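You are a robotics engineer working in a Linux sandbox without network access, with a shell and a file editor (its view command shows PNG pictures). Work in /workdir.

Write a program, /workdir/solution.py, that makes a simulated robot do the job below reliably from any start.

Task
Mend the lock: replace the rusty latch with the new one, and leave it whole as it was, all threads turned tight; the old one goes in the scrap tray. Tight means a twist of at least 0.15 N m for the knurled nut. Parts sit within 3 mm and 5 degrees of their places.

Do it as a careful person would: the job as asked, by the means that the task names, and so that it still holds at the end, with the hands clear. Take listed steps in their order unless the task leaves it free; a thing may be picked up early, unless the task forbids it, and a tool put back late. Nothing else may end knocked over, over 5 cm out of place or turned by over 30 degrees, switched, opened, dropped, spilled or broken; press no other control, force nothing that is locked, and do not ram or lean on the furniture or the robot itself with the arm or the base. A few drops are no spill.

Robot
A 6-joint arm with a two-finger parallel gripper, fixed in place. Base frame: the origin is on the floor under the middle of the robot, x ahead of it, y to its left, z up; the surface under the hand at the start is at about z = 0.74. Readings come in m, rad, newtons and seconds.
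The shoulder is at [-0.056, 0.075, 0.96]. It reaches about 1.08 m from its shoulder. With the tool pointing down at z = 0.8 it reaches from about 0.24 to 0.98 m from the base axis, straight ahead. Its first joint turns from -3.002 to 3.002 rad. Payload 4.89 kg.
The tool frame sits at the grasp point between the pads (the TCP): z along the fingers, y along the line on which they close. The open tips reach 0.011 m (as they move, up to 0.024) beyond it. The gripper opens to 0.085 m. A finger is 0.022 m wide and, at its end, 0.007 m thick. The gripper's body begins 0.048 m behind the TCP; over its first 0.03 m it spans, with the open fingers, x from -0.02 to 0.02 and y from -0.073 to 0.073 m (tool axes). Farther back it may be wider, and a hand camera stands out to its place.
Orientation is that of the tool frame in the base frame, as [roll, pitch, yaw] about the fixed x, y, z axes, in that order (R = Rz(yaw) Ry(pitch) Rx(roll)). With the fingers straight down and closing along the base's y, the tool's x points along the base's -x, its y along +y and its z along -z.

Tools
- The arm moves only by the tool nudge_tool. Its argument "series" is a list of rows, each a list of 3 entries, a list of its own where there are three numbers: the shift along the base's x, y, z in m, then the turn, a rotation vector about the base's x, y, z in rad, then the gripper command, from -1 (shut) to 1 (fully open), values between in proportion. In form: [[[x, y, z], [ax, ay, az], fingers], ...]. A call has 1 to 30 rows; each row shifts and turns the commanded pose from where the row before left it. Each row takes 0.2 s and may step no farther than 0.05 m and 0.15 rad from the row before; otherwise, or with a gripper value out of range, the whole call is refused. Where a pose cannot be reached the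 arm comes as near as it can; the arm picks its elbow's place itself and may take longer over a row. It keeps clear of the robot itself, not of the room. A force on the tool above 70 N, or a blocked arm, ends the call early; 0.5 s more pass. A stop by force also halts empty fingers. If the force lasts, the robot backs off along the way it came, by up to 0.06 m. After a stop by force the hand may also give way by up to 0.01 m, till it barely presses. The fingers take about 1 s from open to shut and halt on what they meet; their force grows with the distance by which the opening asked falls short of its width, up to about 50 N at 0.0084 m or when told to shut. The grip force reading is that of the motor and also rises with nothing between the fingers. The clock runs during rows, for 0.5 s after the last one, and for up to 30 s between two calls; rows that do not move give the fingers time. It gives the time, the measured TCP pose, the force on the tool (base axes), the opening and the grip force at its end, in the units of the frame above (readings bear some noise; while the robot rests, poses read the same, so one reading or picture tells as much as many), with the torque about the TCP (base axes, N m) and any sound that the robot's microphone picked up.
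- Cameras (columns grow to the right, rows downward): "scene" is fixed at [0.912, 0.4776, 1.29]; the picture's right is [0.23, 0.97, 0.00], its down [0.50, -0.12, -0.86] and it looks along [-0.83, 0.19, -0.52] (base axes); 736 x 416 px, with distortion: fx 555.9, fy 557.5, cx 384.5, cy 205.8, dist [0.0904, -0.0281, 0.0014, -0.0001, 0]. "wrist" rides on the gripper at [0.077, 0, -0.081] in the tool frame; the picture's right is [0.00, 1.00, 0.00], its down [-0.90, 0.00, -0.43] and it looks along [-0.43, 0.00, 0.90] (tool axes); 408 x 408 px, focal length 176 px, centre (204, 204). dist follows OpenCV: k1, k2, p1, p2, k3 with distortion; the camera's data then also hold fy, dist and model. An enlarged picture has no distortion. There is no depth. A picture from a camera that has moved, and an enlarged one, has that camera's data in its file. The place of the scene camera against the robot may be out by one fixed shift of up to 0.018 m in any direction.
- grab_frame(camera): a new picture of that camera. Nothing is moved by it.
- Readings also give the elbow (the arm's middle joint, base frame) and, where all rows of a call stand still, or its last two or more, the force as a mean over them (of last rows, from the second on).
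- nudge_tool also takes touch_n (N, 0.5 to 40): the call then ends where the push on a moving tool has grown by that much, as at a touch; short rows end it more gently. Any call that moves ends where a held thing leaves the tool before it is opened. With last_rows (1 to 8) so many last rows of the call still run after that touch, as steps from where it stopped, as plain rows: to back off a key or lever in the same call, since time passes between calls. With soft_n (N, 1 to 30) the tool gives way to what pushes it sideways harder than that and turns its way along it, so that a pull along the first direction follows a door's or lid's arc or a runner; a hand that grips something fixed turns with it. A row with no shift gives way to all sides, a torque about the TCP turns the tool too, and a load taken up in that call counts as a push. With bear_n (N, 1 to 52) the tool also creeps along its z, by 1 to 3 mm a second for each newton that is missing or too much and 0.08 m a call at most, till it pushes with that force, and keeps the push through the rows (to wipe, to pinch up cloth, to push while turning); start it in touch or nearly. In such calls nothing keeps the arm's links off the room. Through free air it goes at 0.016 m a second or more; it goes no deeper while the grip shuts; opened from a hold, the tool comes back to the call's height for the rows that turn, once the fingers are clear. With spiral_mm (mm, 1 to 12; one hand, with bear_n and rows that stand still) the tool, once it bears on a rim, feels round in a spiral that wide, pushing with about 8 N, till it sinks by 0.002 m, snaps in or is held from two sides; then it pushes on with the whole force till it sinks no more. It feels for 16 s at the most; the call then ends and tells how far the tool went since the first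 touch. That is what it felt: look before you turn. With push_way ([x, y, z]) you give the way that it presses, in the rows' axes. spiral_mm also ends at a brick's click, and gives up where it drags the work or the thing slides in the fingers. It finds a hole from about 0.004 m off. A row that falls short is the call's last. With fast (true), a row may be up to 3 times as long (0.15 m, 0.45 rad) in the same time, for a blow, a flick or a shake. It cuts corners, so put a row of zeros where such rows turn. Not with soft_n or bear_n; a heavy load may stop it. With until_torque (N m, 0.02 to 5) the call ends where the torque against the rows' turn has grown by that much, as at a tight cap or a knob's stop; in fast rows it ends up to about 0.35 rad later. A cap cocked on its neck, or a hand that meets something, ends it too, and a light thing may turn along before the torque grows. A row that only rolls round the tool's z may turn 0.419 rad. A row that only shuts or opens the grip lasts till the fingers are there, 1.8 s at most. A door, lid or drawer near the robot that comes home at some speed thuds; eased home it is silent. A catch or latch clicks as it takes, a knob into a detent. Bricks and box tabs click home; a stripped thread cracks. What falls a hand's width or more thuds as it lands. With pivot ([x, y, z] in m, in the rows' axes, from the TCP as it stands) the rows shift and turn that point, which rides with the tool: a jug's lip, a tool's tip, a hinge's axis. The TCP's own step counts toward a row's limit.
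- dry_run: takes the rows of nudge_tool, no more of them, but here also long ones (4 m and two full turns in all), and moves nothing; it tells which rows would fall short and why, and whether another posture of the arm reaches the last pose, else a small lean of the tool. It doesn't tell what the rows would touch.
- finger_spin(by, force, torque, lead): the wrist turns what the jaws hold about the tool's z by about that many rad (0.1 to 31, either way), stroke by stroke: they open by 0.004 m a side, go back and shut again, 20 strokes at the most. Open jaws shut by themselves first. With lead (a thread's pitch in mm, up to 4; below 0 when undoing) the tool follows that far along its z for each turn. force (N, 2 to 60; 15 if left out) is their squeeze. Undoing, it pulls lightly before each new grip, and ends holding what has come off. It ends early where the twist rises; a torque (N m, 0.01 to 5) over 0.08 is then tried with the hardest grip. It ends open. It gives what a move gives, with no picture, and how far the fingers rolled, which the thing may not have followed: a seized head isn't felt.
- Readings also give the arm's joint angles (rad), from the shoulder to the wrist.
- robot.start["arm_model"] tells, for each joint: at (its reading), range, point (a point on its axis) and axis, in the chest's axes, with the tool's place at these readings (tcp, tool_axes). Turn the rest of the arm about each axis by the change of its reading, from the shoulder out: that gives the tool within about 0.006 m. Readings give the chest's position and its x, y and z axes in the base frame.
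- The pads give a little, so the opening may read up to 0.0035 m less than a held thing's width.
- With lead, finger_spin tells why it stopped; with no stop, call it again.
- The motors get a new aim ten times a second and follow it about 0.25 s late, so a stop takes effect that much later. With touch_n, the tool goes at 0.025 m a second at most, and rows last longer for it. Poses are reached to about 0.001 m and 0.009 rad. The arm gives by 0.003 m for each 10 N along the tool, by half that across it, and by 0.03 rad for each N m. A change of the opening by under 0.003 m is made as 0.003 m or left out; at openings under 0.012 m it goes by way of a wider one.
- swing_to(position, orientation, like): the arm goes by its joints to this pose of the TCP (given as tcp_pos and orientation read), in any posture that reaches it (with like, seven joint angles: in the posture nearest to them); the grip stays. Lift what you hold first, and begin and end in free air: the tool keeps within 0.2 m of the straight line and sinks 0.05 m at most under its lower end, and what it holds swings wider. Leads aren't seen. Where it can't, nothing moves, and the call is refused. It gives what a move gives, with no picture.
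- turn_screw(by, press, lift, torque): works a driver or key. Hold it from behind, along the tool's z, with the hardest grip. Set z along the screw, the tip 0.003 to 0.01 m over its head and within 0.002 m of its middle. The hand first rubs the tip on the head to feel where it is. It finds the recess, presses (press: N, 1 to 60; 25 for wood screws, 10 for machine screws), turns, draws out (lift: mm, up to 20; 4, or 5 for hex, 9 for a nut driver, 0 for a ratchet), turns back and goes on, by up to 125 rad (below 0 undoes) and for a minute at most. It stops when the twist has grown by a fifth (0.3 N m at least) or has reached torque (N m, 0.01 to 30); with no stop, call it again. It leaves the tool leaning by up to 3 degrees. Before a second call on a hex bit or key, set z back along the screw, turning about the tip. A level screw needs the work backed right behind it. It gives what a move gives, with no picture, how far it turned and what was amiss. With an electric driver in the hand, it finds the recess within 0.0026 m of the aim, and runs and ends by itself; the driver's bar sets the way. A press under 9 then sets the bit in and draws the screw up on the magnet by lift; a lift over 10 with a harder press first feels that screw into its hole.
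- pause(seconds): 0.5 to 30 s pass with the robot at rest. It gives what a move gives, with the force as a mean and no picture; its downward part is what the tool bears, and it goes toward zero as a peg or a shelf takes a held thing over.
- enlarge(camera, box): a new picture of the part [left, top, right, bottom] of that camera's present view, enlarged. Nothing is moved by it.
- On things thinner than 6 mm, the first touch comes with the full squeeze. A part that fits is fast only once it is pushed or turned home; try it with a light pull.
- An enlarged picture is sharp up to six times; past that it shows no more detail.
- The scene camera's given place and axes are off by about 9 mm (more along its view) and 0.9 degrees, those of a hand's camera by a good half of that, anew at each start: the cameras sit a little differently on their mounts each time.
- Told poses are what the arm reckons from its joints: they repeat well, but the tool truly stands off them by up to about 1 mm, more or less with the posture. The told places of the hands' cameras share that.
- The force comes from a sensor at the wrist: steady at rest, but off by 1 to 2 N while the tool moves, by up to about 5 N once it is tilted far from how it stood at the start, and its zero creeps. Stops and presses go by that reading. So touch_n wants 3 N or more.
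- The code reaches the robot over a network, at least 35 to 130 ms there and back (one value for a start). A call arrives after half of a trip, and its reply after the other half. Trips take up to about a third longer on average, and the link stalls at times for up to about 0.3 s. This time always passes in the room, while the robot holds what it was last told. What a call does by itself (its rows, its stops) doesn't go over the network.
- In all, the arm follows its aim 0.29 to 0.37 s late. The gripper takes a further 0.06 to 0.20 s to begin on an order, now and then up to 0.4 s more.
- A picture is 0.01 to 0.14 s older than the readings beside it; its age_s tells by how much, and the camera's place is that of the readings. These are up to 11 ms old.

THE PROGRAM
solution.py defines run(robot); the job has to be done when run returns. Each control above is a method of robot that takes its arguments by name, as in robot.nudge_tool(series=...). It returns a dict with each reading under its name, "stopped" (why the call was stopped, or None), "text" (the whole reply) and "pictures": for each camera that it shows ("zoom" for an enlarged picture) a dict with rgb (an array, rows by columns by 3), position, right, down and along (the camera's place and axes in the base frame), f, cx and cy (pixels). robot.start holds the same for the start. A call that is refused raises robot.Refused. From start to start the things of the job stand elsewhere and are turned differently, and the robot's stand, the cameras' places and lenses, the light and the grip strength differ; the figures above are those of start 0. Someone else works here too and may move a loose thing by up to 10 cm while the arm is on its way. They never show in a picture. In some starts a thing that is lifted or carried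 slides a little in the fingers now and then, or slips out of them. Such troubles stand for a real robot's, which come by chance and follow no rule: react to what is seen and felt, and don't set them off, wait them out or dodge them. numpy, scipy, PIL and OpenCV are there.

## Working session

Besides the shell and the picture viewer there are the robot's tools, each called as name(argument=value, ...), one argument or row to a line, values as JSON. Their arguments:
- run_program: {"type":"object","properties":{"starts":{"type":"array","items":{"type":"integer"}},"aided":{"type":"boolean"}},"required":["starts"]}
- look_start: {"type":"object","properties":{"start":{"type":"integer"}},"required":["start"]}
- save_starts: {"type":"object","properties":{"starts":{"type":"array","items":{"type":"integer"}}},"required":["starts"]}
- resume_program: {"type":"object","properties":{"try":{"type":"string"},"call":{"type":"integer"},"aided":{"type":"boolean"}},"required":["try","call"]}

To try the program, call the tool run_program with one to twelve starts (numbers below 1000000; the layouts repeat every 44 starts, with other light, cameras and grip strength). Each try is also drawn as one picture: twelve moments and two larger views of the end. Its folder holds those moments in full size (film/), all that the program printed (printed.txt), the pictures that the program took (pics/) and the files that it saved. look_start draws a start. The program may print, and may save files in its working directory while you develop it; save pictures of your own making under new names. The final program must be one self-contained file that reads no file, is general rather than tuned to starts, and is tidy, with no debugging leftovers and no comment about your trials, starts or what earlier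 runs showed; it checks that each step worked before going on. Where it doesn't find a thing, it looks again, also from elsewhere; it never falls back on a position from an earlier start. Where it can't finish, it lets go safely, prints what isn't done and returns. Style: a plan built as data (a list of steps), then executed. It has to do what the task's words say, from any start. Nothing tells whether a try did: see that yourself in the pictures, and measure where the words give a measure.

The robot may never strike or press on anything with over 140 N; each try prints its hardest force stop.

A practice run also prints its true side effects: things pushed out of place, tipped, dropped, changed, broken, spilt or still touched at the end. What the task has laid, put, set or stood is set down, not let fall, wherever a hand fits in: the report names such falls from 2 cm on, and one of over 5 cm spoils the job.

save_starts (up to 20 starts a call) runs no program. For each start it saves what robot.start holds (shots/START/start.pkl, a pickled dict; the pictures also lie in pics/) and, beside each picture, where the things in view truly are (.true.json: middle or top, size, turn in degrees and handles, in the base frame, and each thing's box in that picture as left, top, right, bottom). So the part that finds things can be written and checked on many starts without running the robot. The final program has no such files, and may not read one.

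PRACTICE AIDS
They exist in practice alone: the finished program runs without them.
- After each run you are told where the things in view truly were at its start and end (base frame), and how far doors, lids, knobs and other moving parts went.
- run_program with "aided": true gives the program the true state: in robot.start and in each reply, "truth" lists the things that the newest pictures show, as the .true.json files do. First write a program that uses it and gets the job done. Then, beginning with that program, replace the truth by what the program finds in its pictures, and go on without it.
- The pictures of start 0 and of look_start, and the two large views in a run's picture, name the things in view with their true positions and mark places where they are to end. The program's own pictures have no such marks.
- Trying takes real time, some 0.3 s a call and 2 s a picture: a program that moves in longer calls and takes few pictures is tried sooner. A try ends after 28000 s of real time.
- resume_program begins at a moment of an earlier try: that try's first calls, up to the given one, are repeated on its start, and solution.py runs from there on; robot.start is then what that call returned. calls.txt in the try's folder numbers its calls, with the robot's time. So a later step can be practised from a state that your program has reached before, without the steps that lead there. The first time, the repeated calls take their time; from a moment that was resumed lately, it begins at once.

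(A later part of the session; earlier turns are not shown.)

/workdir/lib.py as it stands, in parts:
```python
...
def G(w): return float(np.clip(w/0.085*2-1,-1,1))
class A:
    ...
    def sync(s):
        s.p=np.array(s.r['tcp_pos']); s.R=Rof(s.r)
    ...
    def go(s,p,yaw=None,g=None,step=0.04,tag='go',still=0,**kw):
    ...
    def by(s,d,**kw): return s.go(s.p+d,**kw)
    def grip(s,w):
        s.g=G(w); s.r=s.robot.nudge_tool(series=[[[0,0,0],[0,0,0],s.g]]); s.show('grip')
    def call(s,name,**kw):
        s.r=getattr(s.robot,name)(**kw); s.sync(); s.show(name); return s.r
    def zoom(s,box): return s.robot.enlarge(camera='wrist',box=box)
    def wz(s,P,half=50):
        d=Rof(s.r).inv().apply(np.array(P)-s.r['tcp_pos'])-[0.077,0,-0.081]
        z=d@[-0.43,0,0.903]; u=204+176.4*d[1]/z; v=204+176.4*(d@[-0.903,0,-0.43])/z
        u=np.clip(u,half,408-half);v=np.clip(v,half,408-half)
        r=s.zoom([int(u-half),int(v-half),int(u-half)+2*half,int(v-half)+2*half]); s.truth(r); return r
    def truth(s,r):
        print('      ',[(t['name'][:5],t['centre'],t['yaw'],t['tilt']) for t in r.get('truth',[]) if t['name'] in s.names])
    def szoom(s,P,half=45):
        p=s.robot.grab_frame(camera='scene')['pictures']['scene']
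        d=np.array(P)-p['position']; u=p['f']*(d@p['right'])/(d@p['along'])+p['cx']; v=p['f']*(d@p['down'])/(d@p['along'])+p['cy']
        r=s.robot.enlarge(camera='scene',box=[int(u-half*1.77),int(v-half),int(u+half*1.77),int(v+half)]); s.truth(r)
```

resume_program(
  try="008_start0",
  call=126,
  aided=true,
)

```text
start 0: the program ran to its end; ended at 602 s after 55 calls; force stops 0; side effects: new latch is still touched; picture: runs/009_start0/film.png
truly, at the start (base frame, m): new latch middle [0.25, 0.624, 0.748], turned -95.0 degrees; lock cover middle [0.405, 0.7, 0.794], turned 0.0 degrees; knurled nut middle [0.358, 0.672, 0.791], turned 0.0 degrees; knurled nut middle [0.449, 0.697, 0.791], turned 0.0 degrees; rusty latch middle [0.426, 0.719, 0.769], turned 0.0 degrees; scrap tray top [0.054, 0.583, 0.744], turned -46.0 degrees; scrap tray middle [0.054, 0.583, 0.751], turned -46.0 degrees
truly, at the end (base frame, m): new latch middle [0.423, 0.719, 0.793], turned 0.0 degrees; lock cover middle [0.521, 0.526, 0.752], turned 0.0 degrees; knurled nut middle [0.36, 0.501, 0.746], turned -180.0 degrees; knurled nut middle [0.419, 0.5, 0.746], turned 180.0 degrees; rusty latch middle [0.053, 0.583, 0.752], turned -46.0 degrees; parts board middle [0.655, 0.74, 0.767], turned 0.0 degrees; leather sole middle [0.655, 0.799, 0.779], turned 0.0 degrees; leaflet middle [0.186, 0.936, 0.873], turned 20.0 degrees; scrap tray middle [0.054, 0.583, 0.751], turned -46.0 degrees
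0, 0.1, -1.4] T [0.03, 0.01, 0.0] w 0.01 49.3 j 0.929
  down t 578.3 p [0.4337, 0.719, 0.7922] e [-0.3  0.   0. ] [ 2.  9. -1.] F [0.8, 0.0, 0.2] T [0.0, 0.16, 0.04] w 0.01 49.8 j 0.923
    > stopped in row 13: the force on the tool changed by as much as was asked; the commanded pose now lies on the r
  up t 579.8 p [0.4336, 0.7189, 0.8089] e [-0.4 -0.1 -0.1] [ 0. -0. -1.] F [0.2, 0.2, -1.5] T [-0.02, 0.03, -0.01] w 0.01 49.7 j 0.925
hover 3 0 t 580.6 p [0.4349, 0.7196, 0.8084] e [-0.1  0.6 -0.6] [ 0. -0. -1.] F [0.3, 0.1, -1.1] T [0.0, 0.02, 0.01] w 0.01 49.5 j 0.925
  down t 583.9 p [0.4348, 0.7191, 0.7923] e [-0.2  0.1  0. ] [ 2.  7. -0.] F [0.4, 0.0, 0.5] T [0.02, 0.14, 0.02] w 0.01 50.2 j 0.922
    > stopped in row 13: the force on the tool changed by as much as was asked; the commanded pose now lies on the r
  up t 585.4 p [0.4347, 0.7189, 0.8091] e [-0.3 -0.1  0.1] [ 1. -2.  1.] F [0.8, -0.1, -1.1] T [0.01, 0.09, 0.01] w 0.01 49.9 j 0.925
hover -1 0 t 586.2 p [0.4308, 0.7195, 0.809] e [-0.2  0.5  0. ] [ 1. -2.  1.] F [0.5, -0.1, -0.9] T [0.02, 0.07, 0.01] w 0.01 50.0 j 0.929
  down t 589.4 p [0.4312, 0.7192, 0.7931] e [0.2 0.2 0. ] [2. 9. 2.] F [1.4, 0.3, 0.6] T [-0.02, 0.19, 0.03] w 0.01 50.1 j 0.925
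    > stopped in row 13: the force on the tool changed by as much as was asked; the commanded pose now lies on the r
  up t 590.9 p [0.4309, 0.7189, 0.8086] e [-0.1 -0.1 -0.4] [1. 0. 2.] F [0.3, 0.0, -1.5] T [0.0, 0.05, -0.01] w 0.01 49.5 j 0.927
hover -2 0 t 591.8 p [0.4303, 0.7193, 0.809] e [0.3 0.3 0. ] [1. 0. 2.] F [0.3, 0.0, -1.6] T [0.01, 0.05, -0.02] w 0.01 49.5 j 0.929
  down t 594.8 p [0.4305, 0.7194, 0.7931] e [0.5 0.4 0. ] [2. 7. 4.] F [1.1, -0.7, 0.0] T [0.09, 0.08, 0.02] w 0.01 50.2 j 0.923
    > stopped in row 13: the force on the tool changed by as much as was asked; the commanded pose now lies on the r
  up t 596.3 p [0.4304, 0.7191, 0.8092] e [0.4 0.1 0.2] [ 1. -2.  4.] F [0.3, -0.3, -1.4] T [0.05, 0.05, -0.01] w 0.01 49.7 j 0.927
hover -3 0 t 597.1 p [0.4291, 0.7194, 0.8095] e [0.1 0.4 0.5] [ 1. -2.  4.] F [0.6, -0.4, -1.7] T [0.07, 0.07, -0.01] w 0.01 50.0 j 0.929
  down t 600.5 p [0.4296, 0.7194, 0.7932] e [0.6 0.4 0. ] [2. 5. 4.] F [1.4, -0.5, 0.3] T [0.11, 0.13, 0.01] w 0.01 50.2 j 0.925
    > stopped in row 13: the force on the tool changed by as much as was asked; the commanded pose now lies on the r
  up t 601.9 p [0.4289, 0.7187, 0.8094] e [-0.1 -0.3  0.4] [2. 5. 4.] F [0.4, -0.4, -1.7] T [0.05, 0.06, 0.0] w 0.01 49.5 j 0.925
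```

```bash
cd /workdir; R=$(ls -d runs/* | tail -1); echo $R; tail -1 $R/calls.txt; cat $R/printed.txt | grep -v "  up" | sed 's/ T \[.*//' | cut -c1-110 | head -42
```

```text
runs/009_start0
181 601.9 s nudge_tool
go t 505.9 p [0.4325, 0.7191, 0.8397] e [ 0.5  0.1 -0.3] [2. 0. 2.] F [0.3, 0.1, -1.5]
go t 507.4 p [0.3996, 0.6, 0.86] e [-0.4  0.   0. ] [2. 0. 2.] F [0.6, -0.1, -1.2]
go t 508.8 p [0.432, 0.7196, 0.8397] e [ 0.   0.6 -0.3] [0. 2. 2.] F [0.8, -0.8, -1.3]
go t 510.3 p [0.4002, 0.6001, 0.8603] e [0.2 0.1 0.3] [2. 0. 2.] F [0.8, 0.1, -1.4]
go t 511.7 p [0.4318, 0.7196, 0.8403] e [-0.2  0.6  0.3] [2. 2. 2.] F [0.7, -0.1, -1.1]
go t 514.8 p [0.4322, 0.7197, 0.8405] e [0.2 0.7 0.5] [4. 3. 3.] F [0.4, -0.1, -0.7]
go t 517.8 p [0.4322, 0.7191, 0.8402] e [0.2 0.1 0.2] [ 2. -4.  6.] F [0.6, -0.3, -1.1]
go t 520.9 p [0.4322, 0.7192, 0.8394] e [ 0.2  0.2 -0.6] [ 3. -2.  1.] F [0.3, 0.2, -1.5]
go t 524.0 p [0.432, 0.7192, 0.84] e [0.  0.2 0. ] [-2. -0.  7.] F [0.4, -0.1, -1.4]
go t 527.0 p [0.3994, 0.6007, 0.8609] e [-0.6  0.7  0.9] [-2. -1.  3.] F [0.8, 0.1, -1.3]
go t 530.1 p [0.4322, 0.719, 0.8399] e [ 0.2  0.  -0.1] [ 6. -5.  2.] F [0.3, 0.0, -1.4]
go t 533.1 p [0.3995, 0.6001, 0.8612] e [-0.5  0.1  1.2] [-3. -0.  4.] F [0.6, 0.4, -1.4]
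go t 536.2 p [0.4318, 0.7196, 0.8397] e [-0.2  0.6 -0.3] [ 6. -2.  2.] F [0.3, -0.3, -1.0]
pause t 537.7 p [0.4318, 0.7195, 0.8397] e [0. 0. 0.] [0. 0. 0.] F [0.5, -0.7, -1.2]
swing t 538.6 p [0.4318, 0.7195, 0.8299] e [-0.2  0.5 -0.1] [ 6. -2.  4.] F [0.0, -0.3, -1.0]
swing t 539.5 p [0.4318, 0.7185, 0.8331] e [-0.2 -0.5  0.1] [ 6. -2.  4.] F [0.6, -0.2, -1.1]
hover 0 0 t 540.3 p [0.432, 0.7187, 0.8089] e [ 0.  -0.3 -0.1] [-4. -0.  4.] F [0.0, -0.2, -1.8]
  down t 543.6 p [0.4325, 0.7194, 0.7891] e [0.5 0.4 4.1] [1. 2. 4.] F [-0.1, -2.1, 5.4]
hover 0 1 t 546.1 p [0.432, 0.7201, 0.8091] e [0.  0.1 0.1] [-4. -0.  4.] F [0.2, -0.3, -1.2]
  down t 549.3 p [0.4323, 0.7198, 0.7889] e [ 0.3 -0.2  3.9] [-2. -0.  4.] F [-0.7, -1.9, 4.4]
hover 0 2 t 551.9 p [0.4322, 0.7206, 0.8102] e [ 0.2 -0.4  1.2] [-4. -2.  4.] F [0.5, -0.4, -1.3]
  down t 553.7 p [0.432, 0.7208, 0.8074] e [ 0.  -0.2  0. ] [ 2. -2.  2.] F [0.4, -0.3, -1.3]
    > stopped in row 6: the force on the tool changed by as much as was asked; the commanded pose now lies on 
hover 0 3 t 555.4 p [0.4322, 0.7217, 0.809] e [ 0.2 -0.3  0. ] [ 2. -2.  2.] F [0.8, -0.3, -1.4]
  down t 557.2 p [0.4323, 0.7217, 0.8074] e [ 0.3 -0.3  0. ] [ 5. -5.  2.] F [-0.2, -0.6, 1.1]
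    > stopped in row 6: the force on the tool changed by as much as was asked; the commanded pose now lies on 
hover 0 -1 t 558.9 p [0.4319, 0.7185, 0.8089] e [-0.1  0.5 -0.1] [2. 2. 2.] F [0.2, 0.4, -1.1]
  down t 560.6 p [0.4317, 0.7184, 0.8065] e [-0.3  0.4  0. ] [-2. -7. -2.] F [0.4, 0.9, -0.6]
    > stopped in row 6: the force on the tool changed by as much as was asked; the commanded pose now lies on 
hover 0 -2 t 562.3 p [0.4318, 0.7177, 0.8089] e [-0.2  0.7 -0.1] [ 1.  1. -2.] F [0.9, -0.2, -1.2]
  down t 564.0 p [0.432, 0.7178, 0.8069] e [0.  0.8 0. ] [ 1. -0. -4.] F [0.3, 0.2, 0.7]
    > stopped in row 6: the force on the tool changed by as much as was asked; the commanded pose now lies on 
hover 0 -3 t 565.8 p [0.4315, 0.716, 0.8092] e [-0.5  0.   0.2] [ 1.  1. -2.] F [0.4, 0.0, -1.5]
  down t 567.4 p [0.4318, 0.7162, 0.8073] e [-0.2  0.2  0. ] [ 1.  3. -2.] F [1.1, 0.5, 0.1]
    > stopped in row 6: the force on the tool changed by as much as was asked; the commanded pose now lies on 
hover 1 0 t 569.2 p [0.4333, 0.7188, 0.8081] e [ 0.3 -0.2 -0.9] [ 1.  1. -2.] F [0.5, -0.4, -1.2]
  down t 572.7 p [0.4327, 0.7196, 0.7902] e [-0.3  0.6  0. ] [ 1. -7. -2.] F [0.0, 0.3, 0.4]
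    > stopped in row 13: the force on the tool changed by as much as was asked; the commanded pose now lies on
hover 2 0 t 575.0 p [0.4336, 0.7185, 0.8086] e [-0.4 -0.5 -0.4] [-0. -5. -2.] F [0.0, 0.1, -1.4]
  down t 578.3 p [0.4337, 0.719, 0.7922] e [-0.3  0.   0. ] [ 2.  9. -1.] F [0.8, 0.0, 0.2]
    > stopped in row 13: the force on the tool changed by as much as was asked; the commanded pose now lies on
hover 3 0 t 580.6 p [0.4349, 0.7196, 0.8084] e [-0.1  0.6 -0.6] [ 0. -0. -1.] F [0.3, 0.1, -1.1]
```

```bash
cd /workdir; cat > body.py <<'E'
def run(robot):
    import cv2
    a=A(robot,-1); a.names=()
    a.go([0.47,0.74,0.83],0)
    prev=None
    def shot():
        r=a.zoom([110,90,178,158]); p=r['pictures']['zoom']
        return cv2.cvtColor(p['rgb'],cv2.COLOR_RGB2GRAY).astype('f4'),p
    g0,p0=shot(); M=np.eye(2,3,dtype='f4')
    for d in [[0,0.0002,0]]*10+[[0,-0.0002,0]]*10+[[0.0003,0,0]]*6+[[-0.0003,0,0]]*6:
        a.r=robot.nudge_tool(series=[[d,[0,0,0],-1]]); a.p=a.p+d
        g,p=shot()
        _,M=cv2.findTransformECC(g0,g,M,cv2.MOTION_TRANSLATION,(3,100,1e-5),None,5)
        # told prediction for the plane z=0.762
        ray=p0['along']+p0['right']*(204-p0['cx'])/p0['f']+p0['down']*(204-p0['cy'])/p0['f']; P=p0['position']+ray*(0.762-p0['position'][2])/ray[2]
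        q=P-p['position']; u=p['f']*(q@p['right'])/(q@p['along'])+p['cx']-204; v=p['f']*(q@p['down'])/(q@p['along'])+p['cy']-204
        k=(q@p['along'])/p['f']*1e3
        print('cmd',np.round((a.p-[0.47,0.74,0.83])*1e3,1),'seen',np.round(-M[::-1,2]*k,2),'told',np.round([-v*k,-u*k],2),a.r['tcp_pos'])
E
cat lib.py body.py > solution.py
```

```text
(no output)
```

resume_program(
  try="008_start0",
  call=126,
)

```text
start 0: the program ran to its end; ended at 537 s after 66 calls; force stops 0; side effects: new latch is still touched; picture: runs/010_start0/film.png
truly, at the start (base frame, m): new latch middle [0.25, 0.624, 0.748], turned -95.0 degrees; lock cover middle [0.405, 0.7, 0.794], turned 0.0 degrees; knurled nut middle [0.358, 0.672, 0.791], turned 0.0 degrees; knurled nut middle [0.449, 0.697, 0.791], turned 0.0 degrees; rusty latch middle [0.426, 0.719, 0.769], turned 0.0 degrees; scrap tray top [0.054, 0.583, 0.744], turned -46.0 degrees; scrap tray middle [0.054, 0.583, 0.751], turned -46.0 degrees
truly, at the end (base frame, m): new latch middle [0.464, 0.74, 0.811], turned 0.0 degrees; lock cover middle [0.521, 0.526, 0.752], turned 0.0 degrees; knurled nut middle [0.36, 0.501, 0.746], turned -180.0 degrees; knurled nut middle [0.419, 0.5, 0.746], turned 180.0 degrees; rusty latch middle [0.053, 0.583, 0.752], turned -46.0 degrees; scrap tray top [0.054, 0.583, 0.744], turned -46.0 degrees; shank middle [0.603, 0.69, 0.779], turned 0.0 degrees; leather sole middle [0.655, 0.799, 0.779], turned 0.0 degrees; parts board middle [0.655, 0.74, 0.767], turned 0.0 degrees; leaflet middle [0.186, 0.936, 0.873], turned 20.0 degrees
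een [-0.43 -0.11] told [-0.38 -0.06] [0.4702, 0.7397, 0.8305]
cmd [0.  0.4 0. ] seen [-0.21  1.17] told [-0.36  1.05] [0.4703, 0.7405, 0.8298]
cmd [0.  0.6 0. ] seen [-0.15  1.15] told [-0.35  1.07] [0.4704, 0.7405, 0.8299]
cmd [0.  0.8 0. ] seen [-0.17  1.16] told [-0.34  1.05] [0.4703, 0.7405, 0.8299]
cmd [0. 1. 0.] seen [-0.16  1.16] told [-0.35  1.05] [0.4703, 0.7405, 0.8298]
cmd [0.  1.2 0. ] seen [-0.15  1.16] told [-0.35  1.05] [0.4703, 0.7405, 0.8298]
cmd [0.  1.4 0. ] seen [-0.14  1.15] told [-0.35  1.05] [0.4704, 0.7405, 0.8298]
cmd [0.  1.6 0. ] seen [0.01 1.96] told [-0.21  2.02] [0.4705, 0.7416, 0.8305]
cmd [0.  1.8 0. ] seen [0.06 2.08] told [-0.11  2.18] [0.4705, 0.7416, 0.8301]
cmd [0. 2. 0.] seen [0.05 2.09] told [-0.11  2.19] [0.4705, 0.7416, 0.8301]
cmd [0.  1.8 0. ] seen [0.03 2.09] told [-0.11  2.19] [0.4705, 0.7416, 0.8301]
cmd [0.  1.6 0. ] seen [0.03 2.1 ] told [-0.11  2.19] [0.4705, 0.7416, 0.8301]
cmd [0.  1.4 0. ] seen [0.05 2.08] told [-0.12  2.18] [0.4705, 0.7416, 0.8301]
cmd [0.  1.2 0. ] seen [0.06 2.08] told [-0.11  2.18] [0.4705, 0.7416, 0.8301]
cmd [0. 1. 0.] seen [0.06 2.08] told [-0.11  2.18] [0.4705, 0.7416, 0.8301]
cmd [0.  0.8 0. ] seen [-0.04  1.29] told [-0.41  1.39] [0.4704, 0.7407, 0.8301]
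cmd [0.  0.6 0. ] seen [-0.21  1.3 ] told [-0.56  1.45] [0.4703, 0.7408, 0.8301]
cmd [0.  0.4 0. ] seen [-0.21  1.3 ] told [-0.55  1.45] [0.4703, 0.7408, 0.8301]
cmd [0.  0.2 0. ] seen [-0.41  0.98] told [-0.78  0.92] [0.4702, 0.7404, 0.8298]
cmd [0. 0. 0.] seen [-0.45  0.47] told [-0.79  0.37] [0.4703, 0.7399, 0.8301]
cmd [0.3 0.  0. ] seen [-0.45  0.48] told [-0.78  0.37] [0.4703, 0.7399, 0.8301]
cmd [0.6 0.  0. ] seen [0.78 0.6 ] told [0.36 0.46] [0.4714, 0.7399, 0.8296]
cmd [0.9 0.  0. ] seen [0.72 0.64] told [0.41 0.48] [0.4713, 0.7399, 0.8296]
cmd [1.2 0.  0. ] seen [0.71 0.63] told [0.4  0.47] [0.4713, 0.7399, 0.8296]
cmd [1.5 0.  0. ] seen [0.72 0.64] told [0.4  0.47] [0.4713, 0.7399, 0.8296]
cmd [1.8 0.  0. ] seen [1.92 0.38] told [1.72 0.47] [0.4722, 0.7398, 0.8301]
cmd [1.5 0.  0. ] seen [1.89 0.4 ] told [1.71 0.47] [0.4722, 0.7398, 0.8301]
cmd [1.2 0.  0. ] seen [0.74 0.7 ] told [0.41 0.72] [0.4712, 0.74, 0.8299]
cmd [0.9 0.  0. ] seen [0.78 0.66] told [0.41 0.7 ] [0.4713, 0.74, 0.8299]
cmd [0.6 0.  0. ] seen [0.81 0.66] told [0.41 0.7 ] [0.4713, 0.74, 0.8299]
cmd [0.3 0.  0. ] seen [-0.41  0.52] told [-0.78  0.62] [0.4702, 0.7404, 0.8303]
cmd [0. 0. 0.] seen [-0.32  0.54] told [-0.69  0.65] [0.4703, 0.7403, 0.8303]
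```

```bash
cd /workdir; R=$(ls -d runs/* | tail -1); echo $R; cat $R/printed.txt | cut -c1-110 | head -14
```

```text
runs/010_start0
go t 506.1 p [0.4706, 0.7397, 0.8306] e [ 0.6 -0.3  0.6] [2. 2. 2.] F [0.6, -0.3, -1.6] T [0.03, 0.09, 0.0] w 
cmd [0.  0.2 0. ] seen [-0.43 -0.11] told [-0.38 -0.06] [0.4702, 0.7397, 0.8305]
cmd [0.  0.4 0. ] seen [-0.21  1.17] told [-0.36  1.05] [0.4703, 0.7405, 0.8298]
cmd [0.  0.6 0. ] seen [-0.15  1.15] told [-0.35  1.07] [0.4704, 0.7405, 0.8299]
cmd [0.  0.8 0. ] seen [-0.17  1.16] told [-0.34  1.05] [0.4703, 0.7405, 0.8299]
cmd [0. 1. 0.] seen [-0.16  1.16] told [-0.35  1.05] [0.4703, 0.7405, 0.8298]
cmd [0.  1.2 0. ] seen [-0.15  1.16] told [-0.35  1.05] [0.4703, 0.7405, 0.8298]
cmd [0.  1.4 0. ] seen [-0.14  1.15] told [-0.35  1.05] [0.4704, 0.7405, 0.8298]
cmd [0.  1.6 0. ] seen [0.01 1.96] told [-0.21  2.02] [0.4705, 0.7416, 0.8305]
cmd [0.  1.8 0. ] seen [0.06 2.08] told [-0.11  2.18] [0.4705, 0.7416, 0.8301]
cmd [0. 2. 0.] seen [0.05 2.09] told [-0.11  2.19] [0.4705, 0.7416, 0.8301]
cmd [0.  1.8 0. ] seen [0.03 2.09] told [-0.11  2.19] [0.4705, 0.7416, 0.8301]
cmd [0.  1.6 0. ] seen [0.03 2.1 ] told [-0.11  2.19] [0.4705, 0.7416, 0.8301]
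cmd [0.  1.4 0. ] seen [0.05 2.08] told [-0.12  2.18] [0.4705, 0.7416, 0.8301]
```

```bash
cd /workdir; cat > body.py <<'E'
def run(robot):
    a=A(robot,-1); a.names=('new latch','lock cover')
    a.go([0.432,0.7195,0.809],0)
    a.by([0,0,-0.024],step=0.002,touch_n=4,tag='down')
    a.grip(0.018); a.by([0,0,0.06],step=0.01); a.grip(0.085)
    a.go([0.47,0.71,0.86],0); a.wz([0.42,0.71,0.775],90)
    a.go([0.519,0.5202,0.86],0,G(0.045)); a.go([0.519,0.5202,0.7705],0,step=0.02); a.grip(0)
    a.by([0,0,0.09],step=0.02)
    a.wz([0.51,0.53,0.837],130)
    for dx,dy in [(0,0),(0,1),(0,2),(0,3),(0,-1),(0,-2),(0,-3),(1,0),(2,0),(3,0),(-1,0),(-2,0),(-3,0),(0,0)]:
        a.go([0.403+dx*1e-3,0.6935+dy*1e-3,0.83],0,tag='hover')
        a.by([0,0,-0.022],step=0.002,touch_n=5,tag='down %d %d'%(dx,dy))
        if (dx,dy)==(0,0): a.wz([0.39,0.70,0.785],130)
        a.by([0,0,0.83-a.p[2]],step=0.005,tag='  up')
    a.by([0,0,-0.022],step=0.002,touch_n=5,tag='down')
    a.grip(0.045); a.by([0,0,0.06],step=0.01)
    a.wz([0.405,0.70,0.785],80)
E
cat lib.py body.py > solution.py
```

```text
(no output)
```

resume_program(
  try="008_start0",
  call=126,
  aided=true,
)

```text
start 0: the program ran to its end; ended at 594 s after 60 calls; force stops 0; side effects: none; picture: runs/011_start0/film.png
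truly, at the start (base frame, m): new latch middle [0.25, 0.624, 0.748], turned -95.0 degrees; lock cover middle [0.405, 0.7, 0.794], turned 0.0 degrees; knurled nut middle [0.358, 0.672, 0.791], turned 0.0 degrees; knurled nut middle [0.449, 0.697, 0.791], turned 0.0 degrees; rusty latch middle [0.426, 0.719, 0.769], turned 0.0 degrees; scrap tray top [0.054, 0.583, 0.744], turned -46.0 degrees; scrap tray middle [0.054, 0.583, 0.751], turned -46.0 degrees
truly, at the end (base frame, m): new latch middle [0.425, 0.72, 0.769], turned 0.0 degrees; lock cover middle [0.405, 0.7, 0.794], turned 0.0 degrees; knurled nut middle [0.36, 0.501, 0.746], turned -180.0 degrees; knurled nut middle [0.419, 0.5, 0.746], turned 180.0 degrees; rusty latch middle [0.053, 0.583, 0.752], turned -46.0 degrees; scrap tray top [0.054, 0.583, 0.744], turned -46.0 degrees; shank middle [0.603, 0.69, 0.779], turned 0.0 degrees; parts board middle [0.655, 0.74, 0.767], turned 0.0 degrees; leather sole middle [0.655, 0.799, 0.779], turned 0.0 degrees; leaflet middle [0.186, 0.936, 0.873], turned 20.0 degrees; cork filler middle [0.709, 0.691, 0.762], turned 0.0 degrees; toe plate middle [0.769, 0.691, 0.762], turned 0.0 degrees; scrap tray middle [0.054, 0.583, 0.751], turned -46.0 degrees
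026 49.7 j 0.935
    > stopped in row 12: the force on the tool changed by as much as was asked; the commanded pose now lies on the r
  up t 573.7 p [0.4025, 0.6936, 0.8299] e [ 0.5  0.1 -0.1] [1. 2. 2.] F [0.5, -0.2, -3.3] T [0.04, 0.08, -0.01] w 0.026 50.5 j 0.935
hover t 574.6 p [0.4012, 0.6931, 0.8301] e [ 0.2 -0.4  0.1] [2. 2. 2.] F [0.6, -0.1, -3.2] T [0.02, 0.12, 0.01] w 0.026 49.9 j 0.935
down -2 0 t 576.8 p [0.4015, 0.6935, 0.8204] e [0.5 0.  0. ] [2. 2. 2.] F [0.3, -0.2, -1.9] T [0.02, 0.06, 0.03] w 0.026 49.8 j 0.935
    > stopped in row 8: the force on the tool changed by as much as was asked; the commanded pose now lies on the ro
  up t 577.8 p [0.4015, 0.6935, 0.8296] e [ 0.5  0.  -0.4] [1. 2. 2.] F [0.4, -0.4, -3.1] T [0.07, 0.07, -0.01] w 0.026 49.7 j 0.935
hover t 578.7 p [0.4006, 0.6936, 0.8297] e [ 0.6  0.1 -0.3] [1. 2. 2.] F [0.5, 0.0, -3.1] T [0.0, 0.1, 0.0] w 0.026 50.0 j 0.937
down -3 0 t 581.0 p [0.4006, 0.6934, 0.8205] e [ 0.6 -0.1  0. ] [1. 2. 2.] F [0.1, 0.2, -2.4] T [-0.04, 0.03, 0.02] w 0.026 50.2 j 0.937
    > stopped in row 9: the force on the tool changed by as much as was asked; the commanded pose now lies on the ro
  up t 582.0 p [0.4004, 0.6931, 0.8298] e [ 0.4 -0.4 -0.2] [1. 2. 2.] F [0.5, 0.1, -2.9] T [-0.02, 0.1, -0.01] w 0.026 50.2 j 0.937
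hover t 582.9 p [0.4039, 0.6935, 0.8296] e [ 0.9  0.  -0.4] [2. 2. 2.] F [0.1, -0.1, -3.0] T [0.01, 0.02, 0.0] w 0.026 49.6 j 0.934
down 0 0 t 586.0 p [0.4039, 0.6934, 0.8124] e [ 0.9 -0.1  0. ] [2. 2. 2.] F [1.0, 0.0, -2.2] T [0.0, 0.15, 0.02] w 0.026 50.1 j 0.934
    > stopped in row 12: the force on the tool changed by as much as was asked; the commanded pose now lies on the r
       [('new l', [0.425, 0.72, 0.769], 0.0, 0), ('lock ', [0.406, 0.699, 0.794], 0.0, 0)]
  up t 587.7 p [0.4038, 0.6934, 0.8303] e [ 0.8 -0.1  0.3] [2. 2. 2.] F [0.1, -0.3, -2.7] T [0.03, 0.02, -0.02] w 0.026 50.2 j 0.934
down t 590.8 p [0.4034, 0.6937, 0.8123] e [0.4 0.2 0. ] [1. 2. 2.] F [0.6, -0.5, -2.2] T [0.08, 0.08, 0.03] w 0.026 50.3 j 0.934
    > stopped in row 12: the force on the tool changed by as much as was asked; the commanded pose now lies on the r
grip t 592.1 p [0.4034, 0.6937, 0.8123] e [0.4 0.2 0. ] [1. 2. 2.] F [0.5, -0.3, 0.5] T [0.05, 0.09, 0.04] w 0.0452 0.0 j 0.935
go t 594.1 p [0.4033, 0.6935, 0.8721] e [ 0.3  0.  -0.2] [2. 2. 2.] F [0.5, -0.4, -0.3] T [0.05, 0.09, -0.02] w 0.0452 0.0 j 0.935
       [('new l', [0.425, 0.72, 0.769], 0.0, 0), ('lock ', [0.405, 0.7, 0.794], 0.0, 0)]
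```

```bash
cd /workdir; R=$(ls -d runs/* | tail -1); echo $R; tail -1 $R/calls.txt; cat $R/printed.txt | grep -v "  up\|hover\|stopped" | sed 's/ T \[.*//' | cut -c1-130
```

```text
runs/011_start0
186 594.3 s enlarge
go t 505.9 p [0.4327, 0.7195, 0.8094] e [0.7 0.  0.4] [2. 0. 2.] F [0.5, 0.1, -1.1]
down t 509.3 p [0.4323, 0.7197, 0.789] e [0.3 0.2 0. ] [2. 0. 2.] F [0.0, -0.7, 0.5]
grip t 510.5 p [0.432, 0.7186, 0.7892] e [ 0.  -0.9  0.2] [-1. -0.  2.] F [0.1, -4.1, 1.7]
go t 512.4 p [0.4322, 0.7191, 0.8492] e [ 0.2 -0.4  0.2] [2. 0. 2.] F [0.6, -0.1, -0.4]
grip t 514.2 p [0.4322, 0.7191, 0.849] e [ 0.2 -0.4  0. ] [2. 0. 2.] F [0.5, 0.0, -0.6]
go t 515.3 p [0.4701, 0.7102, 0.8595] e [ 0.1  0.2 -0.5] [2. 2. 2.] F [0.3, -0.1, 0.2]
       [('new l', [0.425, 0.72, 0.769], 0.0, 0), ('lock ', [0.521, 0.526, 0.752], 0.0, 0)]
go t 517.0 p [0.5195, 0.5191, 0.8602] e [ 0.5 -1.1  0.2] [5. 2. 2.] F [0.2, 0.1, 0.9]
go t 518.6 p [0.5192, 0.5199, 0.7708] e [ 0.2 -0.3  0.3] [2. 2. 2.] F [0.9, 0.0, 0.3]
grip t 520.1 p [0.5192, 0.5198, 0.7707] e [ 0.2 -0.4  0.2] [2. 2. 2.] F [0.7, -0.3, 0.4]
go t 521.7 p [0.5191, 0.5197, 0.8608] e [ 0.1 -0.5  0.3] [1. 2. 2.] F [0.5, 0.1, -2.9]
       [('new l', [0.425, 0.72, 0.769], 0.0, 0), ('lock ', [0.521, 0.525, 0.842], 0.0, 0)]
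down 0 0 t 526.8 p [0.4042, 0.6932, 0.8203] e [ 1.2 -0.3  0. ] [1. 2. 2.] F [0.2, 0.1, -2.7]
       [('new l', [0.425, 0.72, 0.769], 0.0, 0), ('lock ', [0.406, 0.699, 0.802], 0.0, 0)]
down 0 1 t 532.7 p [0.4036, 0.6944, 0.8127] e [ 0.6 -0.1  0. ] [2. 2. 2.] F [0.6, -0.3, -2.2]
down 0 2 t 537.2 p [0.404, 0.6954, 0.82] e [ 1.  -0.1  0. ] [2. 2. 2.] F [0.8, 0.0, -3.1]
down 0 3 t 541.5 p [0.4031, 0.6963, 0.8208] e [ 0.1 -0.2  0. ] [1. 2. 2.] F [0.3, 0.3, -2.0]
down 0 -1 t 545.6 p [0.4036, 0.6923, 0.8207] e [ 0.6 -0.2  0. ] [1. 2. 2.] F [0.3, -0.2, -2.1]
down 0 -2 t 549.7 p [0.4039, 0.6917, 0.8208] e [0.9 0.2 0. ] [1. 2. 2.] F [0.2, -0.2, -2.5]
down 0 -3 t 553.7 p [0.4036, 0.6905, 0.8209] e [0.6 0.  0. ] [1. 2. 2.] F [0.6, -0.6, -2.4]
down 1 0 t 558.7 p [0.4044, 0.6937, 0.8124] e [0.4 0.2 0. ] [2. 2. 2.] F [0.1, 0.1, -2.0]
down 2 0 t 563.2 p [0.4052, 0.6937, 0.8208] e [0.2 0.2 0. ] [1. 2. 2.] F [0.3, -0.2, -2.5]
down 3 0 t 567.3 p [0.4064, 0.6936, 0.8206] e [0.4 0.1 0. ] [2. 2. 2.] F [0.1, -0.1, -2.1]
down -1 0 t 572.3 p [0.4025, 0.6939, 0.8124] e [0.5 0.4 0. ] [1. 2. 2.] F [0.4, -0.1, -1.9]
down -2 0 t 576.8 p [0.4015, 0.6935, 0.8204] e [0.5 0.  0. ] [2. 2. 2.] F [0.3, -0.2, -1.9]
down -3 0 t 581.0 p [0.4006, 0.6934, 0.8205] e [ 0.6 -0.1  0. ] [1. 2. 2.] F [0.1, 0.2, -2.4]
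down 0 0 t 586.0 p [0.4039, 0.6934, 0.8124] e [ 0.9 -0.1  0. ] [2. 2. 2.] F [1.0, 0.0, -2.2]
       [('new l', [0.425, 0.72, 0.769], 0.0, 0), ('lock ', [0.406, 0.699, 0.794], 0.0, 0)]
down t 590.8 p [0.4034, 0.6937, 0.8123] e [0.4 0.2 0. ] [1. 2. 2.] F [0.6, -0.5, -2.2]
grip t 592.1 p [0.4034, 0.6937, 0.8123] e [0.4 0.2 0. ] [1. 2. 2.] F [0.5, -0.3, 0.5]
go t 594.1 p [0.4033, 0.6935, 0.8721] e [ 0.3  0.  -0.2] [2. 2. 2.] F [0.5, -0.4, -0.3]
       [('new l', [0.425, 0.72, 0.769], 0.0, 0), ('lock ', [0.405, 0.7, 0.794], 0.0, 0)]
```

```bash
cd /workdir; cat > body.py <<'E'
def run(robot):
    a=A(robot,G(0.04)); a.names=('knurled nut',)
    a.go([0.36,0.501,0.84],0); a.wz([0.36,0.501,0.75],34)
    a.go([0.36,0.501,0.767],0,step=0.02); a.grip(0)
    a.by([0,0,0.09],step=0.02)
    a.wz(a.p+[0,0,-0.02],34)
    for dx,dy in [(0,0),(0,1),(0,2),(0,3),(0,-1),(0,-2),(0,-3),(1,0),(2,0),(3,0),(-1,0),(-2,0),(-3,0),(0,0)]:
        a.go([0.3578+dx*1e-3,0.672+dy*1e-3,0.825],0,tag='hover')
        a.by([0,0,-0.016],step=0.002,touch_n=5,tag='down %d %d'%(dx,dy))
        if (dx,dy)==(0,0): a.wz(a.p+[0,0,-0.02],34)
        a.by([0,0,0.825-a.p[2]],step=0.005,tag='  up')
    a.by([0,0,-0.016],step=0.002,touch_n=5,tag='down')
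    for i in range(5):
        a.call('finger_spin',by=31,force=15,torque=0.3,lead=1.0)
        a.wz(a.p+[0,0,-0.02],34)
        if a.r['stopped']: break
E
cat lib.py body.py > solution.py
```

```text
(no output)
```

resume_program(
  try="011_start0",
  call=186,
  aided=true,
)

```text
start 0: the program ran to its end; ended at 816 s after 57 calls; force stops 0; side effects: none; picture: runs/012_start0/film.png
truly, at the start (base frame, m): new latch middle [0.25, 0.624, 0.748], turned -95.0 degrees; lock cover middle [0.405, 0.7, 0.794], turned 0.0 degrees; knurled nut middle [0.358, 0.672, 0.791], turned 0.0 degrees; knurled nut middle [0.449, 0.697, 0.791], turned 0.0 degrees; rusty latch middle [0.426, 0.719, 0.769], turned 0.0 degrees; scrap tray top [0.054, 0.583, 0.744], turned -46.0 degrees; scrap tray middle [0.054, 0.583, 0.751], turned -46.0 degrees
truly, at the end (base frame, m): new latch middle [0.425, 0.72, 0.769], turned 0.0 degrees; lock cover middle [0.405, 0.7, 0.794], turned 0.0 degrees; knurled nut middle [0.358, 0.672, 0.791], turned 111.0 degrees; knurled nut middle [0.419, 0.5, 0.746], turned 180.0 degrees; rusty latch middle [0.053, 0.583, 0.752], turned -46.0 degrees; scrap tray top [0.054, 0.583, 0.744], turned -46.0 degrees; shank middle [0.603, 0.69, 0.779], turned 0.0 degrees; leaflet middle [0.186, 0.936, 0.873], turned 20.0 degrees; parts board middle [0.655, 0.74, 0.767], turned 0.0 degrees; scrap tray middle [0.054, 0.583, 0.751], turned -46.0 degrees; leather sole middle [0.655, 0.799, 0.779], turned 0.0 degrees
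w 6: the force on the tool changed by as much as was asked; the commanded pose now lies on the ro
  up t 644.9 p [0.3562, 0.6719, 0.825] e [ 0.4 -0.1  0. ] [-2. -5.  4.] F [0.6, 0.2, 0.0] T [-0.01, 0.11, -0.01] w 0.0208 49.8 j 0.97
hover t 645.8 p [0.3554, 0.6724, 0.825] e [0.6 0.4 0. ] [-2. -3.  4.] F [0.7, 0.0, 0.0] T [0.02, 0.12, 0.01] w 0.0208 49.4 j 0.972
down -3 0 t 647.5 p [0.3553, 0.6721, 0.8203] e [0.5 0.1 0. ] [-2. -3.  4.] F [0.9, -0.2, 0.8] T [0.05, 0.14, 0.01] w 0.0208 50.0 j 0.972
    > stopped in row 6: the force on the tool changed by as much as was asked; the commanded pose now lies on the ro
  up t 648.3 p [0.3551, 0.672, 0.8251] e [0.3 0.  0.1] [-2. -5.  4.] F [-0.3, -0.2, -0.6] T [0.03, -0.03, 0.0] w 0.0208 49.5 j 0.972
hover t 649.2 p [0.3583, 0.6715, 0.825] e [ 0.5 -0.5  0. ] [-2. -3.  4.] F [-0.1, -0.1, -0.3] T [-0.01, 0.03, 0.01] w 0.0208 49.1 j 0.969
down 0 0 t 650.7 p [0.3595, 0.6721, 0.8204] e [1.7 0.1 0. ] [ 1. -7.  2.] F [3.3, -0.1, 0.5] T [0.04, 0.03, 0.03] w 0.0208 49.4 j 0.969
    > stopped in row 5: the force on the tool changed by as much as was asked; the commanded pose now lies on the ro
       [('knurl', [0.358, 0.672, 0.796], 179.0, 0), ('knurl', [0.419, 0.5, 0.746], 180.0, 0)]
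  up t 651.8 p [0.3577, 0.6718, 0.8251] e [-0.1 -0.2  0.1] [-2. -3.  4.] F [-0.2, 0.3, 0.1] T [-0.05, -0.04, -0.01] w 0.0208 49.8 j 0.969
down t 653.4 p [0.3578, 0.6722, 0.8216] e [0.  0.2 0. ] [ 1. -9.  2.] F [0.1, -0.1, 0.7] T [0.06, 0.0, 0.02] w 0.0208 49.6 j 0.97
    > stopped in row 5: the force on the tool changed by as much as was asked; the commanded pose now lies on the ro
finger_spin t 718.0 p [0.3573, 0.6718, 0.82] e [0. 0. 0.] [0. 0. 0.] F [0.6, -0.4, 0.4] T [0.04, 0.1, 0.02] w 0.032 0.0 j 2.716
    > fingers rolled: 17.453
    > strokes: 7
       [('knurl', [0.358, 0.672, 0.794], -100.0, 0), ('knurl', [0.419, 0.5, 0.746], 180.0, 0)]
finger_spin t 779.8 p [0.3572, 0.6722, 0.8187] e [0. 0. 0.] [0. 0. 0.] F [0.2, -0.3, 0.0] T [0.05, 0.06, -0.02] w 0.032 0.1 j 2.721
    > fingers rolled: 15.708
    > strokes: 6
       [('knurl', [0.358, 0.672, 0.792], 80.0, 0), ('knurl', [0.419, 0.5, 0.746], 180.0, 0)]
finger_spin t 815.9 p [0.3577, 0.6722, 0.8176] e [0. 0. 0.] [0. 0. 0.] F [0.4, -0.1, -0.1] T [0.01, 0.09, -0.01] w 0.0316 0.0 j 1.105
    > fingers rolled: 5.341
    > strokes: 4
    > stopped: the twist at the wrist rose to the torque asked for
       [('knurl', [0.358, 0.672, 0.791], 111.0, 0), ('knurl', [0.419, 0.5, 0.746], 180.0, 0)]
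```

```bash
cd /workdir; R=$(ls -d runs/* | tail -1); echo $R; tail -1 $R/calls.txt; cat $R/printed.txt | grep -v "  up\|hover\|stopped in row" | sed 's/ T \[.*//' | cut -c1-130 | head -26
```

```text
runs/012_start0
243 815.9 s enlarge
go t 596.1 p [0.3595, 0.5008, 0.8394] e [-0.5 -0.2 -0.6] [ 0. -5.  2.] F [0.2, -0.2, -0.1]
       [('knurl', [0.36, 0.501, 0.746], -180.0, 0), ('knurl', [0.419, 0.5, 0.746], 180.0, 0)]
go t 597.6 p [0.3597, 0.5007, 0.7672] e [-0.3 -0.3  0.2] [-4. -5.  2.] F [-0.1, -0.3, 0.2]
grip t 599.1 p [0.3597, 0.5007, 0.7672] e [-0.3 -0.3  0.2] [-4. -5.  2.] F [-0.2, -0.2, 0.2]
go t 600.7 p [0.3598, 0.5003, 0.857] e [-0.2 -0.7  0. ] [-4. -5.  2.] F [0.1, -0.3, -0.1]
       [('knurl', [0.36, 0.5, 0.836], -180.0, 0), ('knurl', [0.419, 0.5, 0.746], 180.0, 0)]
down 0 0 t 604.4 p [0.3575, 0.6723, 0.8172] e [-0.3  0.3  0. ] [-4. -5.  2.] F [0.8, 0.5, 0.5]
       [('knurl', [0.358, 0.672, 0.796], -180.0, 0), ('knurl', [0.419, 0.5, 0.746], 180.0, 0)]
down 0 1 t 608.2 p [0.3577, 0.6722, 0.8172] e [-0.1 -0.8  0. ] [-4. -5.  2.] F [0.7, -0.3, 0.7]
down 0 2 t 611.9 p [0.3577, 0.6723, 0.817] e [-0.1 -1.7  0. ] [-8. -3.  2.] F [-0.5, -4.1, 0.9]
down 0 3 t 615.8 p [0.3583, 0.6749, 0.8177] e [ 0.5 -0.1  0. ] [-1. -5.  2.] F [0.7, -0.5, 0.2]
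down 0 -1 t 619.4 p [0.3578, 0.6721, 0.818] e [0.  1.1 0. ] [ 6. -7.  2.] F [1.0, 3.2, 0.5]
down 0 -2 t 623.0 p [0.3577, 0.672, 0.8188] e [-0.1  2.   0. ] [ 8. -7.  2.] F [1.0, 3.2, 0.1]
down 0 -3 t 626.7 p [0.3575, 0.6684, 0.8193] e [-0.3 -0.6  0. ] [-2. -3.  2.] F [0.4, -0.1, 0.9]
down 1 0 t 630.1 p [0.3586, 0.6724, 0.8189] e [-0.2  0.4  0. ] [-2. -5.  4.] F [0.2, 0.0, 0.5]
down 2 0 t 633.6 p [0.3593, 0.6722, 0.8193] e [-0.5  0.2  0. ] [-2. -5.  4.] F [0.0, 0.0, 0.5]
down 3 0 t 637.1 p [0.3607, 0.6723, 0.8197] e [-0.1  0.3  0. ] [-2. -3.  2.] F [0.5, -0.4, 0.5]
down -1 0 t 640.7 p [0.3575, 0.672, 0.8202] e [0.7 0.  0. ] [-2. -3.  4.] F [0.6, 0.2, 0.0]
down -2 0 t 644.1 p [0.3563, 0.672, 0.8203] e [0.5 0.  0. ] [-2. -3.  4.] F [0.1, -0.4, 0.4]
down -3 0 t 647.5 p [0.3553, 0.6721, 0.8203] e [0.5 0.1 0. ] [-2. -3.  4.] F [0.9, -0.2, 0.8]
down 0 0 t 650.7 p [0.3595, 0.6721, 0.8204] e [1.7 0.1 0. ] [ 1. -7.  2.] F [3.3, -0.1, 0.5]
       [('knurl', [0.358, 0.672, 0.796], 179.0, 0), ('knurl', [0.419, 0.5, 0.746], 180.0, 0)]
down t 653.4 p [0.3578, 0.6722, 0.8216] e [0.  0.2 0. ] [ 1. -9.  2.] F [0.1, -0.1, 0.7]
finger_spin t 718.0 p [0.3573, 0.6718, 0.82] e [0. 0. 0.] [0. 0. 0.] F [0.6, -0.4, 0.4]
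    > fingers rolled: 17.453
    > strokes: 7
```

```bash
cd /workdir; cat > body.py <<'E'
class Lost(Exception): pass
def run(robot):
    import cv2
    a=A(robot,1); a.names=('knurled nut','lock cover','new latch','rusty latch','scrap tray'); DATA=[]; T={}
    def upd(r):
        nuts=[]
        for t in r.get('truth',[]):
            if 'centre' not in t: continue
            if t['name']=='knurled nut': nuts.append(t)
            else: T[t['name']]=t
        T['nuts']=nuts
    def shot(tag,P=None,half=204):
        if P is None: r=robot.grab_frame(camera='wrist'); a.truth(r); p=r['pictures']['wrist']
        else: r=a.wz(P,half); p=r['pictures']['zoom']
        upd(r); DATA.append(dict(tag=tag,pic=p,truth=r.get('truth'),tcp=a.r['tcp_pos'],ori=a.r['orientation'],w=a.r['gripper_width']))
    def go(*x,**k):
        a.go(*x,**k)
        if a.r['stopped'] and 'touch_n' not in k or (a.r['stopped'] and 'force on the tool changed' not in a.r['stopped']):
            raise Lost()
    def by(d,**k): go(a.p+d,**k)
    def near(y,ref,per=np.pi): return ref+(y-ref+per/2)%per-per/2
    def u(y): return np.array([np.cos(y),np.sin(y),0])
    def at(p,z): return np.array([p[0],p[1],z])
    upd(robot.start); C=np.array(T['lock cover']['centre']); Y=np.radians(T['lock cover']['yaw'])
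    L=lambda x,y,z: at(C+u(Y)*x+u(Y+np.pi/2)*y,z)
    J=np.arctan2(C[1],C[0])-0.1
    def park(r):
        best=None
        for x in np.arange(-0.2,0.16,0.01):
            for y in np.arange(-0.28,-0.13,0.01):
                p=L(x,y,0)[:2]
                if all(np.linalg.norm(p-q)>r+s for q,s in obst) and (best is None or np.hypot(x,y)<best[0]): best=(np.hypot(x,y),p)
        obst.append((best[1],r)); return best[1]
    def seek(name,z,yawf,half,off=0.0):
        for k in range(3):
            t=T[name]; c=np.array(t['centre']); ty=np.radians(t['yaw']); y=yawf(ty,c)
            go(at(c+off*u(ty),z),y); shot('wide '+name); shot('over '+name,c,half)
            if np.linalg.norm(np.array(T[name]['centre'])-c)<0.002: return at(c+off*u(ty),0),y
            print('MOVED',name,c,T[name])
    rob=lambda ty,c: near(ty,np.arctan2(c[1],c[0]))
    def insert(p,z0,z1,yaw,offs):
        for dx,dy in offs:
            go(at(p+u(Y)*dx*1e-3+u(Y+np.pi/2)*dy*1e-3,z0),yaw,step=0.01)
            go(at(a.p,z1-0.004),step=0.002,touch_n=4,tag='insert')
            if a.r['tcp_pos'][2]<z1+0.003: return
            by([0,0,z0-a.p[2]])
        raise Lost()
    def centred(name,p,yaw_t,yaw):
        t=T[name] if isinstance(name,str) else name
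        off=np.array(t['centre'])-a.r['tcp_pos']; print('IN HAND',t,off)
        return p-at(off,0)
    try:
        for dy,z,o in [(0,0.93,-0.03),(-90,0.86,0.02),(-45,0.91,0),(0,0.86,0.01),(45,0.91,0),(90,0.86,0.02)]:
            y=J+np.radians(dy); go(at(C+o*u(y),z),y)
            if dy==0 and z>0.9: shot('wide lock')
            shot('cal',at(C,0.77),95 if z<0.9 else 70)
        go(L(-0.15,-0.15,0.95),J); shot('wide bench')
        obst=[(C[:2],0.1),(np.array(T['new latch']['centre'][:2]),0.06),(np.array(T['scrap tray']['centre'][:2]),0.095),(L(0.2,-0.03,0)[:2],0.09)]
        spots=[]; cs=park(0.085)
        for st in (L(-0.047,-0.028,0),L(0.044,-0.003,0)):
            go(at(st,0.86),Y,G(0.036)); shot('nut on',at(st,0.795),34); go(at(st,0.811),Y,step=0.01)
            for i in range(5):
                a.call('finger_spin',by=-31,force=15,torque=1.0,lead=-0.8)
                if a.r['stopped'] and 'come off' in a.r['stopped']: break
            else: raise Lost()
            a.g=-1; by([0,0,0.03]); s=park(0.04); spots.append(s); go(at(s,0.85),Y); shot('held nut',a.p+[0,0,-0.017],34)
            go(at(s,0.778),Y); by([0,0,-0.02],touch_n=4,step=0.002); a.grip(0.04); by([0,0,0.07])
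            shot('parked nut',at(s,0.75),34)
        K=L(-0.002,-0.006,0)
        go(at(K,0.86),Y,G(0.045)); shot('cover on',at(C,0.785),85); go(at(K,0.812),Y,step=0.01); a.grip(0); by([0,0,0.04],step=0.005)
        go(at(cs,0.85),Y); shot('held cover',a.p+[0,0,-0.02]-0.015*u(Y),130); go(at(cs,0.78),Y); by([0,0,-0.02],touch_n=4,step=0.002); a.grip(0.06); by([0,0,0.09]); shot('parked cover',at(cs,0.745),70)
        S=L(0.027,0.0195,0)
        go(at(S,0.85),Y); shot('rusty in',L(0.021,0.019,0.77),85); a.grip(0.017)
        go(at(S-0.001*u(Y+np.pi/2),0.805),Y,step=0.02); go(at(a.p,0.790),step=0.003,touch_n=6); a.grip(0); by([0,0,0.03],step=0.005); by([0,0,0.03])
        p,y=seek('scrap tray',0.85,rob,130)
        shot('held rusty',a.p+[0,0,-0.02]-0.02*u(y),90)
        go(at(centred('rusty latch',p,0,y),0.785),y); by([0,0,-0.025],touch_n=4,step=0.002); a.grip(0.035); by([0,0,0.09]); shot('rusty in tray',at(p,0.75),100)
        p,y=seek('new latch',0.84,rob,80,0.006); flip=y-np.radians(T['new latch']['yaw'])
        go(at(p,0.769),y,step=0.02); shot('at new latch',at(p,0.75),110); a.grip(0); by([0,0,0.08],step=0.02)
        shot('held new',a.p+[0,0,-0.02]-0.02*u(y),90)
        y=near(Y+flip,J,2*np.pi); go(at(S,0.85),y); go(at(S,0.815),y); shot('held new hover',a.p+[0,0,-0.02]-0.02*u(y),90)
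        insert(centred('new latch',L(0.021,0.0195,0),0,y),0.812,0.790,y,[(0,0),(0,0.8),(0,-0.8),(0,1.6),(0,-1.6)])
        a.grip(0.016); by([0,0,0.06],step=0.01); a.grip(0.06); shot('new in',L(0.021,0.019,0.77),85)
        T['lock cover']=dict(centre=at(cs,0.75)+C-at(K,C[2]),yaw=np.degrees(Y))
        p,y=seek('lock cover',0.86,lambda ty,c: near(ty,Y,2*np.pi),80); p=p-0.002*u(y)-0.006*u(y+np.pi/2); a.grip(0.045)
        go(at(p,0.7705),y,step=0.02); a.grip(0); by([0,0,0.08],step=0.02); shot('held cover',a.p+[0,0,-0.02]-0.015*u(y),130)
        go(at(K,0.85),Y); go(at(K,0.828),Y); shot('held cover hover',a.p+[0,0,-0.02]-0.015*u(Y),130)
        insert(centred('lock cover',C,0,Y),0.826,0.812,Y,[(0,0),(0,1),(0,-1),(1,0),(-1,0),(1,1),(-1,-1),(1,-1),(-1,1)])
        a.grip(0.04); by([0,0,0.05],step=0.01); shot('cover back',at(C,0.785),85)
        for st,s in zip((L(-0.047,-0.028,0),L(0.044,-0.003,0)),spots):
            for k in range(3):
                go(at(s,0.83),Y,G(0.04)); shot('wide nut'); t=min(T['nuts'],key=lambda t:np.linalg.norm(np.array(t['centre'][:2])-s))
                if np.linalg.norm(np.array(t['centre'][:2])-s)<0.003: break
                print('MOVED nut',s,t); s=np.array(t['centre'][:2])
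            shot('over nut',at(s,0.75),34)
            go(at(t['centre'],0.767),Y,step=0.02); a.grip(0); by([0,0,0.08],step=0.02); go(at(st,0.85),Y); go(at(st,0.826),Y)
            shot('held nut hover',a.p+[0,0,-0.017],34); t=min(T['nuts'],key=lambda t:np.linalg.norm(np.array(t['centre'])-a.p))
            go(at(centred(t,st,0,Y),0.826),Y); by([0,0,-0.016],step=0.002,touch_n=5)
            for i in range(4):
                a.call('finger_spin',by=31,force=15,torque=0.3,lead=0.8)
                if a.r['stopped']: break
            a.g=G(0.036); by([0,0,0.045]); shot('nut tight',at(st,0.795),34)
        print('FINISHED')
    except Lost:
        print('LOST'); a.sync(); a.call('pause',seconds=2); shot('lost'); a.szoom(a.p-[0,0,0.05],70)
    finally:
        pickle.dump(dict(start={k:robot.start[k] for k in('tcp_pos','orientation','pictures')},shots=DATA),open('data.pkl','wb'))
E
cat lib.py body.py > solution.py; cp solution.py aided.py
```

```text
(no output)
```

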